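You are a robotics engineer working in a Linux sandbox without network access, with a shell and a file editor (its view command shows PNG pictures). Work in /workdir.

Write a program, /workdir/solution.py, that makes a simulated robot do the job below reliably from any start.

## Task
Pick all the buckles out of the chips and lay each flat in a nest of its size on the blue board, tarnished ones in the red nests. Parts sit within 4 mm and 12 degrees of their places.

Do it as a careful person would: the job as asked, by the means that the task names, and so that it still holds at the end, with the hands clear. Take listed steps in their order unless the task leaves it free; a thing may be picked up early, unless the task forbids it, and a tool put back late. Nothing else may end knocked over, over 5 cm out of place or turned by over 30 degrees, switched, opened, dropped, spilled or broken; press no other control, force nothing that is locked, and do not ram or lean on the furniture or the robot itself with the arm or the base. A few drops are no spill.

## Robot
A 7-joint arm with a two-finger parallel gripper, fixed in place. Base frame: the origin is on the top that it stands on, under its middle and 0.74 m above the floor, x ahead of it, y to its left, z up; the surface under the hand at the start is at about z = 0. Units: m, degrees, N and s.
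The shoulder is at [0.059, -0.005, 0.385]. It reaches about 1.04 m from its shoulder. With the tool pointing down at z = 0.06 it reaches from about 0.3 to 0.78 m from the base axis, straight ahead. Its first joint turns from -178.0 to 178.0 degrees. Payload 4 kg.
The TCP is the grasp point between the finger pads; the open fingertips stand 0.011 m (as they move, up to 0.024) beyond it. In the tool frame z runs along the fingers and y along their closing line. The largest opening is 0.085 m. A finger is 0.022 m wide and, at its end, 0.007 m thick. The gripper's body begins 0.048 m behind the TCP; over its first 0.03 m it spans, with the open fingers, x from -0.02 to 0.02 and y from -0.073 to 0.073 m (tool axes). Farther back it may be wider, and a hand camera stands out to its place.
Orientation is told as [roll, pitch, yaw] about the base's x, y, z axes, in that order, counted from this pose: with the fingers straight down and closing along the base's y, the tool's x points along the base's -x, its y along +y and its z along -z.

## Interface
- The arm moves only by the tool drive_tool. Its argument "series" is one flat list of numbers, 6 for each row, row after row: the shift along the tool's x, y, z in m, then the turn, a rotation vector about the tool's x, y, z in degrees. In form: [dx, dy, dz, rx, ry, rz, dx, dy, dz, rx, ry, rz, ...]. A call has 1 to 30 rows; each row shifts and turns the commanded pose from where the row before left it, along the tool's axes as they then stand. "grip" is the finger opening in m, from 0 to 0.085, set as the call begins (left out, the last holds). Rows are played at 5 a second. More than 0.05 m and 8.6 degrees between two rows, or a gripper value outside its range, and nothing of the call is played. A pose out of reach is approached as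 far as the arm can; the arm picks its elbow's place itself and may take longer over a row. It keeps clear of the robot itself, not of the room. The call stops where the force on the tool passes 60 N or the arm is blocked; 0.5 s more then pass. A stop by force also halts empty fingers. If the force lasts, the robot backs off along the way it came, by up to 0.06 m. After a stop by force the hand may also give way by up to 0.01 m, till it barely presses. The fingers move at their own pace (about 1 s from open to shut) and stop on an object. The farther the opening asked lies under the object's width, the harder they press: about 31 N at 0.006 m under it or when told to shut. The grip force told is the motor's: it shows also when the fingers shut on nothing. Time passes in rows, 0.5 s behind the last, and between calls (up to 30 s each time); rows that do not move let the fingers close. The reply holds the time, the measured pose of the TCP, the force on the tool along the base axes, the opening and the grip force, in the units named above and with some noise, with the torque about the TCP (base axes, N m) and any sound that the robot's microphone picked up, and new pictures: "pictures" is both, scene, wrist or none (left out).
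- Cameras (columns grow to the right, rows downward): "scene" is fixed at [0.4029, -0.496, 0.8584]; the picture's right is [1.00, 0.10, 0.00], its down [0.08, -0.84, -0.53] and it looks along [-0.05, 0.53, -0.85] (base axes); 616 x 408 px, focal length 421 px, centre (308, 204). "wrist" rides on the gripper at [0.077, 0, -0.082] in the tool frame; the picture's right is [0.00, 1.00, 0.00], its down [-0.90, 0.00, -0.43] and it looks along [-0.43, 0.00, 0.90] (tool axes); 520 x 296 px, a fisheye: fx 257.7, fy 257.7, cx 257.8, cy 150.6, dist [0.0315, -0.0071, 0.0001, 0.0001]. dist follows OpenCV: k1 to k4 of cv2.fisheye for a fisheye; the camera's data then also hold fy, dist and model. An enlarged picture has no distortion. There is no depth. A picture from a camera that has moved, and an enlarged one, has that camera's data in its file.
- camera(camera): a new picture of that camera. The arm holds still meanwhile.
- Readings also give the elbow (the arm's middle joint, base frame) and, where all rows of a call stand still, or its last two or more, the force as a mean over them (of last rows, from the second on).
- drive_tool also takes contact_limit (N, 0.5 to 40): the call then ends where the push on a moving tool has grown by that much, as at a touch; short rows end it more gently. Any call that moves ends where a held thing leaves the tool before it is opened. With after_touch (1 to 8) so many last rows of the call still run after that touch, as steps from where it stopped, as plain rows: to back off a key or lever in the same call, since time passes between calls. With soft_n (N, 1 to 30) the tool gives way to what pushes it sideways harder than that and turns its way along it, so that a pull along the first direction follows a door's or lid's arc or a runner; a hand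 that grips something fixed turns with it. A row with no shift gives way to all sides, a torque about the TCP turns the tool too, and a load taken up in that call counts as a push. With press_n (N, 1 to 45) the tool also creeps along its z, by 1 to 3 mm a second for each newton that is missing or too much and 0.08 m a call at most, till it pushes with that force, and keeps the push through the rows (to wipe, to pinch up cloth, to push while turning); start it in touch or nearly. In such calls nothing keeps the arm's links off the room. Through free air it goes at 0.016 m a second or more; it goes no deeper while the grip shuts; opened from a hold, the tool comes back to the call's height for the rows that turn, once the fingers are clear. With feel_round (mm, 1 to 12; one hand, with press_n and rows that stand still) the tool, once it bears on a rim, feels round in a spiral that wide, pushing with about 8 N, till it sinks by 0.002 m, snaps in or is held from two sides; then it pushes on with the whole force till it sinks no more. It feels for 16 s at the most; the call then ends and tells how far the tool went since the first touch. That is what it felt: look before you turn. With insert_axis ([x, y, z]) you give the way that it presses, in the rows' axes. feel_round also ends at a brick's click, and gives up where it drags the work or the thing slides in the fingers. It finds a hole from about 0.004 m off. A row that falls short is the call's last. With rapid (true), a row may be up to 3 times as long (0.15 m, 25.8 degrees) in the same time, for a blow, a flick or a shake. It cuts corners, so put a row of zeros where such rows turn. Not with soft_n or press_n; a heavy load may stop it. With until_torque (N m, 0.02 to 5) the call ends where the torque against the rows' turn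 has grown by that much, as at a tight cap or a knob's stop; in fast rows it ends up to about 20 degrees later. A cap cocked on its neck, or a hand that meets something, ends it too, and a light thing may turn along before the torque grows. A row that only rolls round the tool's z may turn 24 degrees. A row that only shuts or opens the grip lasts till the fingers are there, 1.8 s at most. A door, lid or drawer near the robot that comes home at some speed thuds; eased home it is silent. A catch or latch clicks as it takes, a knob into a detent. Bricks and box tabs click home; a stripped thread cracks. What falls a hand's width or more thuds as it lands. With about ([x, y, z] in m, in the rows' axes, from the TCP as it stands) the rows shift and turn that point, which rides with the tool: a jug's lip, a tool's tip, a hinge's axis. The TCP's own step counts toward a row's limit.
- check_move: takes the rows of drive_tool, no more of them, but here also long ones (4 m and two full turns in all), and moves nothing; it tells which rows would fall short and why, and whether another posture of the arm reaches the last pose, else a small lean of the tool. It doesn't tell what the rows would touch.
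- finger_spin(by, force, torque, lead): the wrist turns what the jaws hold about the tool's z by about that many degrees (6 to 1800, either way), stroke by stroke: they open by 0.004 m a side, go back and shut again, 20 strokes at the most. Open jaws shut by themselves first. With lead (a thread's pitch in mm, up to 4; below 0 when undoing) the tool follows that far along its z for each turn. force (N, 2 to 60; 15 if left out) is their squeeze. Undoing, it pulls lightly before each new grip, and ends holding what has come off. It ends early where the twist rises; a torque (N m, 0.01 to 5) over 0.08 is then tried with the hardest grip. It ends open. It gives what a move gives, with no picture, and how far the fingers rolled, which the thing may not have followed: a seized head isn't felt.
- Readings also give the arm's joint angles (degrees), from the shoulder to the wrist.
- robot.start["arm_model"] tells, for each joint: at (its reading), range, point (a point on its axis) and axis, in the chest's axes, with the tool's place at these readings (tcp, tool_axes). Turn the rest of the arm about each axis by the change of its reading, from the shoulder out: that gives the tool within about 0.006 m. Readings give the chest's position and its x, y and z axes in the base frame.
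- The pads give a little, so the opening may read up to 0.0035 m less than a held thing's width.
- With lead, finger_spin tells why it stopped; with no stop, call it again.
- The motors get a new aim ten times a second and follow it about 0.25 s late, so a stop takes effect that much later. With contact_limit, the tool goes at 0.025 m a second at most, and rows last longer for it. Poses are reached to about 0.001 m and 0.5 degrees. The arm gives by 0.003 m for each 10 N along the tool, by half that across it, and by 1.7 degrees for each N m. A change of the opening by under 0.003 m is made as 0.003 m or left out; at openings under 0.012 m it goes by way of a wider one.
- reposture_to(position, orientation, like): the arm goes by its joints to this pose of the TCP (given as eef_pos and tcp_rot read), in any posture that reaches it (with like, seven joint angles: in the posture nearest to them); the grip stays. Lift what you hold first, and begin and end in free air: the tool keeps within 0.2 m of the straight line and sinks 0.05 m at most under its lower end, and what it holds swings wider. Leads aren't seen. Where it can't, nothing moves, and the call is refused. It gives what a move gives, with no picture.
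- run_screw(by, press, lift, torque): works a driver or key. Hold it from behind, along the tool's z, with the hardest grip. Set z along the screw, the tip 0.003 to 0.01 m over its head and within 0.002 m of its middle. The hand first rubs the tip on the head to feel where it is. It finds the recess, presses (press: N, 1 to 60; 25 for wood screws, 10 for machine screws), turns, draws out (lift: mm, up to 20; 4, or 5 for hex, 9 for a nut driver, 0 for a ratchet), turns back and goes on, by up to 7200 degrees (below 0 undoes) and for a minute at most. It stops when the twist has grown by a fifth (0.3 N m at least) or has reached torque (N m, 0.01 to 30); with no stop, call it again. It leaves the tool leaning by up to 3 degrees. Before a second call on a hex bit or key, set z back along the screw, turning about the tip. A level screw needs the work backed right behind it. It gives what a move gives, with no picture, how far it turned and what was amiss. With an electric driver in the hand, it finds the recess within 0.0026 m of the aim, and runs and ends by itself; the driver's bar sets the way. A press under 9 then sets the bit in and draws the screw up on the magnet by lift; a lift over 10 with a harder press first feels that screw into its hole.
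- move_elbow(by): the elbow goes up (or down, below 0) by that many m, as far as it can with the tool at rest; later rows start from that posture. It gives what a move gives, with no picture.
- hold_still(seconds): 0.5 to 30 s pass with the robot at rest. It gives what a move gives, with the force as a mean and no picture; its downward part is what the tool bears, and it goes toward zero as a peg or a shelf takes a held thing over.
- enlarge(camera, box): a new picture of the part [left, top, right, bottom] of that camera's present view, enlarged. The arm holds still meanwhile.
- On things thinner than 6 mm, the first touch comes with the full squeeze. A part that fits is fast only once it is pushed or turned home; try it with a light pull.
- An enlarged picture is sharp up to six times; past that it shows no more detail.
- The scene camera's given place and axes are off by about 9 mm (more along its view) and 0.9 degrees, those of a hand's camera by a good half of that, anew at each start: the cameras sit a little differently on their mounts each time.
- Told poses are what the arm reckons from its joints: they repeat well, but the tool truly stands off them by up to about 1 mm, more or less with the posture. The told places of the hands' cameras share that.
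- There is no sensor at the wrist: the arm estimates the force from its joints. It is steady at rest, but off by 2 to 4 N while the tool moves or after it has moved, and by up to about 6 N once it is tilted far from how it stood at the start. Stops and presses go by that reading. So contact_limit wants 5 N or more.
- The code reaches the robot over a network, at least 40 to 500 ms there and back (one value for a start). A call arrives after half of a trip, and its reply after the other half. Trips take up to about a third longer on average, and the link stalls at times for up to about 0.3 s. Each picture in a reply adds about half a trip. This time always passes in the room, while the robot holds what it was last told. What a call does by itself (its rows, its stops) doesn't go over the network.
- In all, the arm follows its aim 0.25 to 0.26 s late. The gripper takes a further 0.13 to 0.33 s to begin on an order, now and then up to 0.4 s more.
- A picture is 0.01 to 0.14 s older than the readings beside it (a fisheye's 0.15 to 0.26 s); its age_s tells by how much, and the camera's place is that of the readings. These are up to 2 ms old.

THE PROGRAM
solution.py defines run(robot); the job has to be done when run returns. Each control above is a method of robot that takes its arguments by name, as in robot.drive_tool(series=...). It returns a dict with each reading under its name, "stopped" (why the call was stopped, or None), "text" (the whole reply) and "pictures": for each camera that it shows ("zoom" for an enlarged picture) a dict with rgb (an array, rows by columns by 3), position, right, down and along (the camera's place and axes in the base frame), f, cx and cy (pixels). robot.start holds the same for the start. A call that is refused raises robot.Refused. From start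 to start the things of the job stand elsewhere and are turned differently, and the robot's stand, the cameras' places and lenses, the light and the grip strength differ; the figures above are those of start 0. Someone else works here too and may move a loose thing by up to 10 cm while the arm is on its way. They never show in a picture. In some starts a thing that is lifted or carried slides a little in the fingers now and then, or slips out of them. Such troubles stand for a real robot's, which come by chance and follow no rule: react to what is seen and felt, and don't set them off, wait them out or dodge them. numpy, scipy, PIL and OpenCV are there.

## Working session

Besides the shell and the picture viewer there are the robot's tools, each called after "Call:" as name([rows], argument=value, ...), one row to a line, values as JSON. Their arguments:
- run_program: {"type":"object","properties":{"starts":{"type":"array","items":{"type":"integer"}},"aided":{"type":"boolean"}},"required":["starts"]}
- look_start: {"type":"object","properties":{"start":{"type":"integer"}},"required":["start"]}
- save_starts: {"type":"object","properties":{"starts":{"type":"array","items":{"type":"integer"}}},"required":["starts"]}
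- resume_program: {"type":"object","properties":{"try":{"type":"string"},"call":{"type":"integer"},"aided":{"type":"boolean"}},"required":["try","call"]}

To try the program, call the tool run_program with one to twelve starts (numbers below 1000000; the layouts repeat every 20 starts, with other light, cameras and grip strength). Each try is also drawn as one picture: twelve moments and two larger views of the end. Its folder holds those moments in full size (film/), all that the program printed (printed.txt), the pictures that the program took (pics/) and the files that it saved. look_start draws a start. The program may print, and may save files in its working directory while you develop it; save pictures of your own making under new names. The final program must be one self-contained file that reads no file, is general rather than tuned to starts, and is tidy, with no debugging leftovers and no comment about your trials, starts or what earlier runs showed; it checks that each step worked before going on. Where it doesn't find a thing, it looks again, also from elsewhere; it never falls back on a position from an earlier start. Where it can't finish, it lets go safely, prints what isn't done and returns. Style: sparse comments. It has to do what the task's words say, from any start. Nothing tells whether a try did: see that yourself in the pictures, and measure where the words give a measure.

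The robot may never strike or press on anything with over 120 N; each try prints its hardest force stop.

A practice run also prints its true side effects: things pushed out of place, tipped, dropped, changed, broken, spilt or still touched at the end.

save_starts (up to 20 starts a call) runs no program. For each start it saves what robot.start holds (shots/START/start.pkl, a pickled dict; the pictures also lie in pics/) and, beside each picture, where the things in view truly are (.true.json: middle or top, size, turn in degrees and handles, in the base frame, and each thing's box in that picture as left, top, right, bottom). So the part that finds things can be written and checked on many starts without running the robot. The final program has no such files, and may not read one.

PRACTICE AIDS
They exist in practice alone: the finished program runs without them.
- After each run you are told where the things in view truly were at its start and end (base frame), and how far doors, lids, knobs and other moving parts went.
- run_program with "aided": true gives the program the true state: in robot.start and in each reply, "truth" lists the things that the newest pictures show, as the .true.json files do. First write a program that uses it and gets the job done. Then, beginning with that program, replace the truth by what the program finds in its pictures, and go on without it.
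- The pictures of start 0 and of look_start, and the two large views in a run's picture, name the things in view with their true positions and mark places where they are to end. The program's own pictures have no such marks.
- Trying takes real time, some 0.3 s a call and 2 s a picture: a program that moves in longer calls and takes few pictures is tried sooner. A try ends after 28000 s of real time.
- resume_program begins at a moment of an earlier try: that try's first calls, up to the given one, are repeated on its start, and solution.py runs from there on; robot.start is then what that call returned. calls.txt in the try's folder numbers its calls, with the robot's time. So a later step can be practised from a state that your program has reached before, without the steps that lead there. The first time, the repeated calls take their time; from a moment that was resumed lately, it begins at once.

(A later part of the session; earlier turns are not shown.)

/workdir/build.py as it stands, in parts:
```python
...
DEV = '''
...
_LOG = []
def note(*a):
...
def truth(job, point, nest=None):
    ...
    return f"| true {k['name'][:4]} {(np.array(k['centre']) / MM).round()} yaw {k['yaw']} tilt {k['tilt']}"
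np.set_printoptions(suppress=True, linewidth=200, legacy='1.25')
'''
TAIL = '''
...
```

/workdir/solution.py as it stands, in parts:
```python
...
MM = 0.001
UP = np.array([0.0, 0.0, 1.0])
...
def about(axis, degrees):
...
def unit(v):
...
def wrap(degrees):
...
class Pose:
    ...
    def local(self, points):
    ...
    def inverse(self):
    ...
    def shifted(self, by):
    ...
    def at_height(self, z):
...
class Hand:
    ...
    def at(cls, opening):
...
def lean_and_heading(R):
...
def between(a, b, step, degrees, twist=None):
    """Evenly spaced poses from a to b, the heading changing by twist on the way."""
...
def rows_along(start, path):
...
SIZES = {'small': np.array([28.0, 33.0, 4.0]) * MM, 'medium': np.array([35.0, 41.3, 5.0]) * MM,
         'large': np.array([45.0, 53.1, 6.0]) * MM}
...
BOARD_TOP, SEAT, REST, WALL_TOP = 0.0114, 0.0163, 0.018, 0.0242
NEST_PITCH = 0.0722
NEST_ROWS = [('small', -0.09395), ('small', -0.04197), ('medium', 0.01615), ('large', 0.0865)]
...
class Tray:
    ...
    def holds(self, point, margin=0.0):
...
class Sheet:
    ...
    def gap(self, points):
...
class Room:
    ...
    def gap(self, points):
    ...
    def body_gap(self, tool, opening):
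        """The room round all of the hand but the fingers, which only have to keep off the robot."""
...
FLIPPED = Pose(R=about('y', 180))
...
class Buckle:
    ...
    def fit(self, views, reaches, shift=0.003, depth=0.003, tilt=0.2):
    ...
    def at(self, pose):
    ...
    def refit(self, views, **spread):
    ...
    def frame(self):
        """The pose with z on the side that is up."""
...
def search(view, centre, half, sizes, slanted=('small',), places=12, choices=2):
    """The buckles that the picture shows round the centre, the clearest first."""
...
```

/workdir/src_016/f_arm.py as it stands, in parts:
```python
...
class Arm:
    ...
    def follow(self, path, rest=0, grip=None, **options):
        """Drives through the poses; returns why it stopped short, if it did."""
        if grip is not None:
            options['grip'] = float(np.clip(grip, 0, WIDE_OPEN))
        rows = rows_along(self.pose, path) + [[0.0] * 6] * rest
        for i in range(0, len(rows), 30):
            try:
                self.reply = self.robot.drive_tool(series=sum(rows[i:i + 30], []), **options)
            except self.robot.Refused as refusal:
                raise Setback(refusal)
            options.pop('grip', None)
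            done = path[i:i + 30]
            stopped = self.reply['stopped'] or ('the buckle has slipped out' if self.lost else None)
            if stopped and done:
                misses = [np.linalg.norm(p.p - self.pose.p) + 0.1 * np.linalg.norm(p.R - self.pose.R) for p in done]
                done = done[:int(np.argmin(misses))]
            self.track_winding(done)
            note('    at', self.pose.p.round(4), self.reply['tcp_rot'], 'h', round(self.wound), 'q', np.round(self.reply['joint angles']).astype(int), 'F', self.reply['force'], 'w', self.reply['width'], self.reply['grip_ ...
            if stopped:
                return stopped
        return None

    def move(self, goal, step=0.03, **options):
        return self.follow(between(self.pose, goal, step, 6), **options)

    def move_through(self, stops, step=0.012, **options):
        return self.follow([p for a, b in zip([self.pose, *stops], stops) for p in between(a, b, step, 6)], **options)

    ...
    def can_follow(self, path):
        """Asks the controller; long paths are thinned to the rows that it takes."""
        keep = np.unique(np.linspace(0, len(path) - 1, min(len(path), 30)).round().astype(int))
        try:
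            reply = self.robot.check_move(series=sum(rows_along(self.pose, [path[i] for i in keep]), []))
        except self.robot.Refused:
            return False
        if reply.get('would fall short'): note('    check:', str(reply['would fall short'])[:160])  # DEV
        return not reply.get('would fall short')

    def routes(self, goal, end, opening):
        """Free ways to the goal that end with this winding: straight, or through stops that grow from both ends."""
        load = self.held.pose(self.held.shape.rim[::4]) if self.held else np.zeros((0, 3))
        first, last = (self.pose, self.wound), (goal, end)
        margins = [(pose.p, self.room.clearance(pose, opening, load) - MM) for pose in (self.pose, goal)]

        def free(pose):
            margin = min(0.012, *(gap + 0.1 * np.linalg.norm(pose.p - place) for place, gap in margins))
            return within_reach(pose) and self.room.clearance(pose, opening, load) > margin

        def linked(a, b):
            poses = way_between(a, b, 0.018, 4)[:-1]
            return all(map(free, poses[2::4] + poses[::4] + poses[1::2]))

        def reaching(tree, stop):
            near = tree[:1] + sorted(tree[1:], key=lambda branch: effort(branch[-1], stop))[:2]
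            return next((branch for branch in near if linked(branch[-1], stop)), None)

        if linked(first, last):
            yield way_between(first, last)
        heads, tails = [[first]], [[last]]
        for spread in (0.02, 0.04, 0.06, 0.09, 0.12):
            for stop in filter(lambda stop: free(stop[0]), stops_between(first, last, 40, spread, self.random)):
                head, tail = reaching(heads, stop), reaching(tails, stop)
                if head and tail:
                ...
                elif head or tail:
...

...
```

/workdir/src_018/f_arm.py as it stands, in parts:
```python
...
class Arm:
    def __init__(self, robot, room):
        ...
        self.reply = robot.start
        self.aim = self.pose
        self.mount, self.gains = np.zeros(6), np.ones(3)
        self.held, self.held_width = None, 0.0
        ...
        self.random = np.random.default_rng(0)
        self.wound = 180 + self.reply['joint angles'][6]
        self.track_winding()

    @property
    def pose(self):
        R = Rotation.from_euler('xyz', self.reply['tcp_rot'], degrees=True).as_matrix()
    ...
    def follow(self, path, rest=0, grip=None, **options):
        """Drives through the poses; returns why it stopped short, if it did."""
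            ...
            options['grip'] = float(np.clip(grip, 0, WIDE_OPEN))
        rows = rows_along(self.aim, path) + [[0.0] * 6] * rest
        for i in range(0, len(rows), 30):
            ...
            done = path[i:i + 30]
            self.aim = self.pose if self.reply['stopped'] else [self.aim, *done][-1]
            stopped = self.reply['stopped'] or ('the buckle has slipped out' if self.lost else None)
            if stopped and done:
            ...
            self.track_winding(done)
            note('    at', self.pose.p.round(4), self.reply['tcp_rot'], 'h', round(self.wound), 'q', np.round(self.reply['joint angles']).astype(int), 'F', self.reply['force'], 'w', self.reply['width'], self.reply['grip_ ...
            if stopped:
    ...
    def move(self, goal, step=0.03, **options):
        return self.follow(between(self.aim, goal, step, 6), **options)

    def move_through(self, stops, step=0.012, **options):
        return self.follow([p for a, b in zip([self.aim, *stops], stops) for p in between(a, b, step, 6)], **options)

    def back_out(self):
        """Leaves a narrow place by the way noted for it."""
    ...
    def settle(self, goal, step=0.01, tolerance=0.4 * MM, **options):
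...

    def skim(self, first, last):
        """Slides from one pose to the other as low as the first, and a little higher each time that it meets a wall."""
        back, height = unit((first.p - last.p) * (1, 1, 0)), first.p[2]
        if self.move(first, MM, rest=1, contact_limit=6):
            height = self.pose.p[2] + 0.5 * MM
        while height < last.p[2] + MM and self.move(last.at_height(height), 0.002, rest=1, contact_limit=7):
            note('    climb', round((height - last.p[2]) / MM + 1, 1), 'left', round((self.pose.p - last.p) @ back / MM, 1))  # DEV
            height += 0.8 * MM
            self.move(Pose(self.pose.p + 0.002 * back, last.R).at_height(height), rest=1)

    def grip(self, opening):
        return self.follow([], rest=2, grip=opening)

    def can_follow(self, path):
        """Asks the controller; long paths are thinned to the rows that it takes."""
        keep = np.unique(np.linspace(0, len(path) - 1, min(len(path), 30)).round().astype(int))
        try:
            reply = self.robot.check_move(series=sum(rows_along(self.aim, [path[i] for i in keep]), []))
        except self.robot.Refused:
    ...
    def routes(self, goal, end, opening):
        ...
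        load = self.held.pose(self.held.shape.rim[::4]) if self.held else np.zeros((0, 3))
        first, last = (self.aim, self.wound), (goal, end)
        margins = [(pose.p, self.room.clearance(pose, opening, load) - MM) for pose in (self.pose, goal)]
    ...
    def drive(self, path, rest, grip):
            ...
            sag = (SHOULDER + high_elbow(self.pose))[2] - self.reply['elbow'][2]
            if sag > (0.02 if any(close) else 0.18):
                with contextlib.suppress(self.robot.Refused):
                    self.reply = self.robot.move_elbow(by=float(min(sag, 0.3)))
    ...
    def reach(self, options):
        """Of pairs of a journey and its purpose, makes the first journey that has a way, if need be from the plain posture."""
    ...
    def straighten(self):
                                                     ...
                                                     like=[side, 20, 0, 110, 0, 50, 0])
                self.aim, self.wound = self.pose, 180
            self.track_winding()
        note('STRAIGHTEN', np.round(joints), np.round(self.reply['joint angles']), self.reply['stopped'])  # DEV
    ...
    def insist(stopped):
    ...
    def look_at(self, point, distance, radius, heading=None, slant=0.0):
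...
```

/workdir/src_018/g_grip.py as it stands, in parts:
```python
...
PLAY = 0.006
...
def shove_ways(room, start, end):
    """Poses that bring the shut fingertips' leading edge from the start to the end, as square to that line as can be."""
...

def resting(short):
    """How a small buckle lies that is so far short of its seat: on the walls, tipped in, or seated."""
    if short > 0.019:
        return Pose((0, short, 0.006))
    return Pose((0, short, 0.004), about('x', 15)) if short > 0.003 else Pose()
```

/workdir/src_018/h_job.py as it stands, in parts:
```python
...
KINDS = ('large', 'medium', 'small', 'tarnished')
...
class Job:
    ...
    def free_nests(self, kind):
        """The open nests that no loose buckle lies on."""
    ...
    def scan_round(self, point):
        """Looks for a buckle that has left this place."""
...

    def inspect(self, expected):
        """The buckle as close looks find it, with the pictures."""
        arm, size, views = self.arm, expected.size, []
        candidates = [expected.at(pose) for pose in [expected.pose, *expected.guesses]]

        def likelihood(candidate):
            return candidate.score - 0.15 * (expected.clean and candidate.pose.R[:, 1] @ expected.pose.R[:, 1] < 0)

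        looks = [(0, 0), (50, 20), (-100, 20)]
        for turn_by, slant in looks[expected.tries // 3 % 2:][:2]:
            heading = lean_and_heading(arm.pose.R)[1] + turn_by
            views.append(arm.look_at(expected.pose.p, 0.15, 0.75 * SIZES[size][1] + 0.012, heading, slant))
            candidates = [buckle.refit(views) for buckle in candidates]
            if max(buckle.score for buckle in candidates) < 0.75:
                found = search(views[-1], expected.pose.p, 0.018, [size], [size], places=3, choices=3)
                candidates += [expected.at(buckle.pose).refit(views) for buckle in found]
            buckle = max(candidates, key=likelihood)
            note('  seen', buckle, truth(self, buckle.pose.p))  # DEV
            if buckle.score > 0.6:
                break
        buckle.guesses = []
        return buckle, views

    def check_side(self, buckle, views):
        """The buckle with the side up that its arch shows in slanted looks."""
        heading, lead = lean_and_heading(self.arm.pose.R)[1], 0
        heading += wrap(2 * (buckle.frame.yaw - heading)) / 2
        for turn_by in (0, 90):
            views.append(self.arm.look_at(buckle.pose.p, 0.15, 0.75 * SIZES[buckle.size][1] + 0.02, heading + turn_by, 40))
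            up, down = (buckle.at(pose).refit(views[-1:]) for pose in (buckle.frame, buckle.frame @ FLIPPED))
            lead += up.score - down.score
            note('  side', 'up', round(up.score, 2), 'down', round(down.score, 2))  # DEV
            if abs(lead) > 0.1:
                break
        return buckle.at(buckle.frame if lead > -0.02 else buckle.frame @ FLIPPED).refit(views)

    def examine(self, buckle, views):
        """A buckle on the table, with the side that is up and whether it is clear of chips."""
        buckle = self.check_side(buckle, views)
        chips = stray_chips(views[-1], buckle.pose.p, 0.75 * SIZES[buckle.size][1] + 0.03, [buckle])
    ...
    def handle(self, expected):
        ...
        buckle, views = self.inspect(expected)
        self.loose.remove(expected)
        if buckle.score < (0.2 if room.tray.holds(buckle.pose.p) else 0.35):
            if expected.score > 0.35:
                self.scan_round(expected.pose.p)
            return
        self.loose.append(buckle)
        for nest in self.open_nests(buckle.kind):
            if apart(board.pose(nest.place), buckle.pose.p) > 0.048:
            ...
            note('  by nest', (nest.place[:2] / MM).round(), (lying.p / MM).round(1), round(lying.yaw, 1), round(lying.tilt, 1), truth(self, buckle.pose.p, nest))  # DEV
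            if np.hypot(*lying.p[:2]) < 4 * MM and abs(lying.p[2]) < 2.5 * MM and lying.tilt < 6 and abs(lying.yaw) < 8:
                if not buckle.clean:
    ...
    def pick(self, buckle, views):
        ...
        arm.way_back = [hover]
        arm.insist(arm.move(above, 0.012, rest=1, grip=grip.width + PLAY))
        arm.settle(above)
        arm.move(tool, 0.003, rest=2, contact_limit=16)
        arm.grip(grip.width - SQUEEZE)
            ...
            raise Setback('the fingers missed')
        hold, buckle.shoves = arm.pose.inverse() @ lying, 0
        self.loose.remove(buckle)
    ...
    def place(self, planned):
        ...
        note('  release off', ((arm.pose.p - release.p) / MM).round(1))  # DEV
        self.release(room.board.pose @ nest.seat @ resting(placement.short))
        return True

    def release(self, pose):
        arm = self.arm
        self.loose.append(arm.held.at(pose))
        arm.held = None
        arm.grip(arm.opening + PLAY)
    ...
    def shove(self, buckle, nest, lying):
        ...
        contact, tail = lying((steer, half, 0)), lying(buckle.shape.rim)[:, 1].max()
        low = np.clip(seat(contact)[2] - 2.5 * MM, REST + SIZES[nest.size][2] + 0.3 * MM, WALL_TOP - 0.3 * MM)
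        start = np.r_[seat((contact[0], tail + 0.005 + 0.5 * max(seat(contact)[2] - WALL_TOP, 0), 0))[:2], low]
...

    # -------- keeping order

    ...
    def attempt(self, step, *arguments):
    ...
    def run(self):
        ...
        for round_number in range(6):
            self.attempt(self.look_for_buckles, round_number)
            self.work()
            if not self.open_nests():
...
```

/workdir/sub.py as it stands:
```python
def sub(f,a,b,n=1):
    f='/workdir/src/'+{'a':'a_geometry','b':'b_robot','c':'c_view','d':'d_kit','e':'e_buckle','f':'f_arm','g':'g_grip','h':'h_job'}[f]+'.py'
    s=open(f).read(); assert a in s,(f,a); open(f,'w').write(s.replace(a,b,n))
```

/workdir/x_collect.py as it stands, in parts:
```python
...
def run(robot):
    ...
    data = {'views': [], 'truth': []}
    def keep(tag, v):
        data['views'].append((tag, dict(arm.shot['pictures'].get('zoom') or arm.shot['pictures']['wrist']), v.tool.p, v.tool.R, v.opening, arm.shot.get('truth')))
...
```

```bash
cd /workdir && cat > p1.py <<'EOF'
from sub import sub
import re
# --- rows from the measured pose again
sub('f', "        self.aim = self.pose\n        self.mount", "        self.mount")
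sub('f', "rows = rows_along(self.aim, path) +", "rows = rows_along(self.pose, path) +")
sub('f', "            self.aim = self.pose if self.reply['stopped'] else [self.aim, *done][-1]\n", "")
sub('f', "'e', ((self.pose.p - self.aim.p) / MM).round(1), (stopped or '')[:140])  # DEV",
 "'e', ((self.pose.p - [self.pose, *done][-1].p) / MM).round(1), (stopped or '')[:140], '' if stopped or not done or np.linalg.norm(self.pose.p - done[-1].p) < 0.002 else ('SHORT', [(k, str(v)[:150]) for k, v in self.reply.items() if k not in robot_keys(self)]))  # DEV")
sub('f', "between(self.aim, goal, step, 6)", "between(self.pose, goal, step, 6)")
sub('f', "zip([self.aim, *stops], stops)", "zip([self.pose, *stops], stops)")
sub('f', "rows_along(self.aim, [path[i]", "rows_along(self.pose, [path[i]")
sub('f', "first, last = (self.aim, self.wound)", "first, last = (self.pose, self.wound)")
sub('f', "                self.aim, self.wound = self.pose, 180\n", "                self.wound = 180\n")
s = open('src/f_arm.py').read()
a, b = s.index("    def skim("), s.index("    def grip(self")
s = s[:a] + '''    def skim(self, first, last):
        """Pushes as low as the first pose toward the last, and higher each time that a wall stops it."""
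        back = unit((first.p - last.p) * (1, 1, 0))
        for _ in range(4):
            if self.settle(first, MM, 0.35 * MM, contact_limit=6):
                self.move(self.pose.shifted(MM * UP), rest=1)
                first = self.pose
            level, height = last.at_height(first.p[2]), self.pose.p[2]
            stopped = self.move_through([level.shifted(0.004 * back), level.shifted(-MM * UP)], 0.002, rest=1, contact_limit=7)
            left, place = max((self.pose.p - last.p) @ back, 0), self.pose
            note('    stroke', round((height - last.p[2] + OVER_WALL) / MM, 1), 'to', round((place.p[2] - last.p[2] + OVER_WALL) / MM, 1), 'left', round(left / MM, 1), 'F', round(self.reply['force'] @ back, 1), 'stop' * bool(stopped))  # DEV
            self.move(place.shifted((0.003 + left * (not stopped)) * back + 1.5 * MM * UP), 0.004, rest=1)
            if not stopped and left < 1.5 * MM:
                return
            first = Pose(place.p + 0.004 * back, last.R).at_height(max(height + 0.5 * MM, last.p[2]))

''' + s[b:]
open('src/f_arm.py', 'w').write(s)
sub('f', "            if sag > (0.02 if any(close) else 0.18):\n",
 "            leeway = self.room.gap(np.array([self.reply['elbow']]))[0]\n            if sag > (0.02 if any(close) else np.clip(0.4 * leeway, 0.04, 0.18)):\n")
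sub('d', "NEST_PITCH =", "OVER_WALL = WALL_TOP + 0.7 * MM\nNEST_PITCH =")

s = open('src/g_grip.py').read()
s = s[:s.index("def resting(")] + '''def resting(short):
    """How a buckle lies that is so far short of its seat: seated, tipped in, or across the walls."""
    shorts = np.array([2.4, 2.5, 12, 18.5, 19.5, 26, 44]) * MM
    lift, tilt = np.interp(short, shorts, (0, 3.7, 4.2, 5.6, 6, 6, 5)), np.interp(short, shorts, (0, 12, 14, 18, 4, 0, -5))
    return Pose((0, short, lift * MM), about('x', tilt))
'''
open('src/g_grip.py', 'w').write(s)

sub('e', "    @property\n    def face_up", '''    def expect(self, seat, short, farthest):
        """Notes that the buckle should lie so far short of the seat, and may lie anywhere up to the farthest."""
        self.pose = seat @ resting(short)
        self.guesses = [seat @ resting(s) for s in np.arange(-0.002, farthest + 0.007, 0.002)]

    def by_guesses(self, views):
        """The fits that keep to the height and tilt of a guess, which a slanted look could not tell."""
        fits = [(guess, self.at(guess).refit(views, depth=0.0003, tilt=0.03)) for guess in self.guesses]
        return [fit for guess, fit in fits if abs(guess.local(fit.pose.p)[1]) < 1.6 * MM and abs(fit.pose.p[2] - guess.p[2]) < MM]

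    @property
    def face_up''')

s = open('src/h_job.py').read()
a, b = s.index("    def inspect("), s.index("    def examine(")
s = s[:a] + '''    def inspect(self, expected):
        """The buckle as close looks find it, with the pictures."""
        arm, size, views, candidates = self.arm, expected.size, [], [expected]

        def likelihood(candidate):
            turned = expected.clean and candidate.pose.R[:, 1] @ expected.pose.R[:, 1] < 0
            return candidate.score + 0.12 * (candidate in guessed) - 0.15 * turned

        looks = [(0, 0), (50, 20), (-100, 20)]
        for turn_by, slant in looks[expected.tries // 3 % 2:][:2]:
            heading = lean_and_heading(arm.pose.R)[1] + turn_by
            views.append(arm.look_at(expected.pose.p, 0.15, 0.75 * SIZES[size][1] + 0.012, heading, slant))
            keep(self, 'inspect', expected, views[-1])  # DEV
            guessed, candidates = expected.by_guesses(views), [buckle.refit(views) for buckle in candidates]
            if max(map(likelihood, guessed + candidates)) < 0.75:
                found = search(views[-1], expected.pose.p, 0.018, [size], [size], places=3, choices=3)
                candidates += [expected.at(buckle.pose).refit(views) for buckle in found]
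            buckle = max(guessed + candidates, key=likelihood)
            note('  seen', buckle, 'guessed' * (buckle in guessed), round(max(b.score for b in candidates), 2), truth(self, buckle.pose.p))  # DEV
            if buckle.score > 0.6:
                break
        return buckle, views

    def check_side(self, buckle, views):
        """The buckle with the side up that its arch shows in slanted looks."""
        heading, lead = lean_and_heading(self.arm.pose.R)[1], 0
        heading += wrap(2 * (buckle.frame.yaw - heading)) / 2
        for turn_by in (0, 90, 180, 270):
            views.append(self.arm.look_at(buckle.pose.p, 0.15, 0.75 * SIZES[buckle.size][1] + 0.02, heading + turn_by, 40))
            keep(self, 'side', buckle, views[-1])  # DEV
            up, down = (max(buckle.at(pose.shifted(z * UP)).refit(views[-1:]).score for z in (-MM, 0, MM))
                        for pose in (buckle.frame, buckle.frame @ FLIPPED))
            lead += up - down
            note('  side', 'up', round(up, 2), 'down', round(down, 2))  # DEV
            if abs(lead) > 0.1 and max(up, down) > 0.66:
                break
        return buckle.at(buckle.frame if lead > 0 else buckle.frame @ FLIPPED).refit(views)

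''' + s[b:]
a, b = s.index("        low = np.clip(seat(contact)"), s.index("    # -------- keeping order")
s = s[:a] + '''        low = REST + SIZES[nest.size][2] + 0.5 * MM if tail > 0.0345 else OVER_WALL
        start = np.r_[seat((contact[0], tail + 0.005 + 0.5 * max(seat(contact)[2] - WALL_TOP, 0), 0))[:2], low]
        depths = [max(half + spare * MM, tail - 0.016) for spare in (-1.5, 0.5, 1.5, 2.5, 3.5)]
        deepest, *ends = [np.r_[seat((steer, depth, 0))[:2], OVER_WALL] for depth in depths]
        way = arm.reach(((way[0], way[1:], 0), (*way[:-1], way[-1].shifted(deepest - end)))
                        for end in ends for way in itertools.islice(shove_ways(room, start, end), 0, 9, 3))
        if not way:
            return False
        free, far, above, first, last = way
        note('  shove', round(tail / MM, 1), 'to', round(depths[0] / MM, 1), 'low', round(low / MM, 1), 'lean', np.degrees(np.linalg.norm(lean_and_heading(free.R)[0])).round(), 'skew', round(wrap(lean_and_heading(free.R)[1] - seat.yaw - 90)), 'gap', round(room.body_gap(last, 0) / MM, 1))  # DEV
        buckle.expect(seat, max(depths[0] - half, 0), lying.p[1])
        buckle.shoves, buckle.tries = buckle.shoves + 1, buckle.tries - 1
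        arm.way_back = [far, free]
        arm.insist(arm.move_through([far, above], rest=1))
        arm.way_back = [above, far, free]
        arm.skim(first, last)
        arm.back_out()
        return True

''' + s[b:]
open('src/h_job.py', 'w').write(s)
sub('h', '''        self.release(room.board.pose @ nest.seat @ resting(placement.short))
        return True

    def release(self, pose):
        arm = self.arm
        self.loose.append(arm.held.at(pose))
''', '''        arm.held.expect(room.board.pose @ nest.seat, placement.short, placement.short)
        self.release(arm.held.pose)
        return True

    def release(self, pose):
        arm = self.arm
        self.loose.append(arm.held.at(pose))
''')
sub('h', "hold, buckle.shoves = arm.pose.inverse() @ lying, 0", "hold, buckle.shoves, buckle.guesses = arm.pose.inverse() @ lying, 0, []")
sub('h', '''        arm.insist(arm.move(above, 0.012, rest=1, grip=grip.width + PLAY))
        arm.settle(above)
''', '''        arm.follow([], rest=1, grip=grip.width + PLAY)
        arm.insist(arm.settle(above, contact_limit=15))
''')
sub('h', '''        self.loose.remove(expected)
        if buckle.score < (0.2 if room.tray.holds(buckle.pose.p) else 0.35):
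            if expected.score > 0.35:
                self.scan_round(expected.pose.p)
            return
        self.loose.append(buckle)
''', '''        missing = buckle.score < (0.2 if room.tray.holds(buckle.pose.p) else 0.35)
        if missing and expected.guesses and expected.tries % 4:
            return
        self.loose.remove(expected)
        if missing:
            if expected.score > 0.35 or expected.guesses:
                self.scan_round(expected.pose.p)
            return
        self.loose.append(buckle)
''')
sub('h', "if np.hypot(*lying.p[:2]) < 4 * MM and abs(lying.p[2]) < 2.5 * MM and lying.tilt", "if (abs(lying.p) < np.array([2.8, 2.8, 2.3]) * MM).all() and lying.tilt")
sub('h', "            self.attempt(self.look_for_buckles, round_number)\n", "            if any(self.free_nests(kind) for kind in KINDS):\n                self.attempt(self.look_for_buckles, round_number)\n")
s = open('build.py').read()
if 'def keep' not in s:
    s = s.replace("np.set_printoptions(suppress=True, linewidth=200, legacy='1.25')\n'''", """def robot_keys(arm): return set(arm.robot.start) | {'stopped', 'text', 'pictures', 'truth'}
_KEPT = []
def keep(job, tag, b, v):
    if tag == 'inspect' and len(b.guesses) < 7 and b.score > 0.5: return
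    import pickle, os
    os.makedirs('views', exist_ok=True); _KEPT.append(0)
    pickle.dump(dict(tag=tag, t=int(_time.time() - _LOG[1]), size=b.size, pose=(b.pose.p, b.pose.R), guesses=[(g.p, g.R) for g in b.guesses], pic=dict(job.arm.shot['pictures']['zoom']), tool=(v.tool.p, v.tool.R), opening=v.opening, mount=v.mount.copy(), gains=v.gains, truth=job.arm.shot.get('truth'), board=(job.room.board.pose.p, job.room.board.pose.R)), open('views/%03d.pkl' % len(_KEPT), 'wb'))
np.set_printoptions(suppress=True, linewidth=200, legacy='1.25')
'''""")
    open('build.py', 'w').write(s)
EOF
python3 p1.py && grep -n "aim\b" src/*.py; python3 build.py x_hard.py && python3 -m pyflakes solution.py 2>/dev/null | head; python3 -c "import ast;ast.parse(open('solution.py').read())"
```

```text
(no output)
```

```bash
cd /workdir && python3 - <<'EOF'
from sub import sub
sub('h', '''        if missing and expected.guesses and expected.tries % 4:
            return
''', '''        if missing and expected.guesses and expected.misses < 2:
            expected.misses += 1
            return
''')
sub('e', "        self.pose = seat @ resting(short)\n", "        self.pose, self.misses = seat @ resting(short), 0\n")
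EOF
echo 'LIMIT = 4500' > x_full.py; python3 build.py x_full.py; nproc
```

```text
2
```

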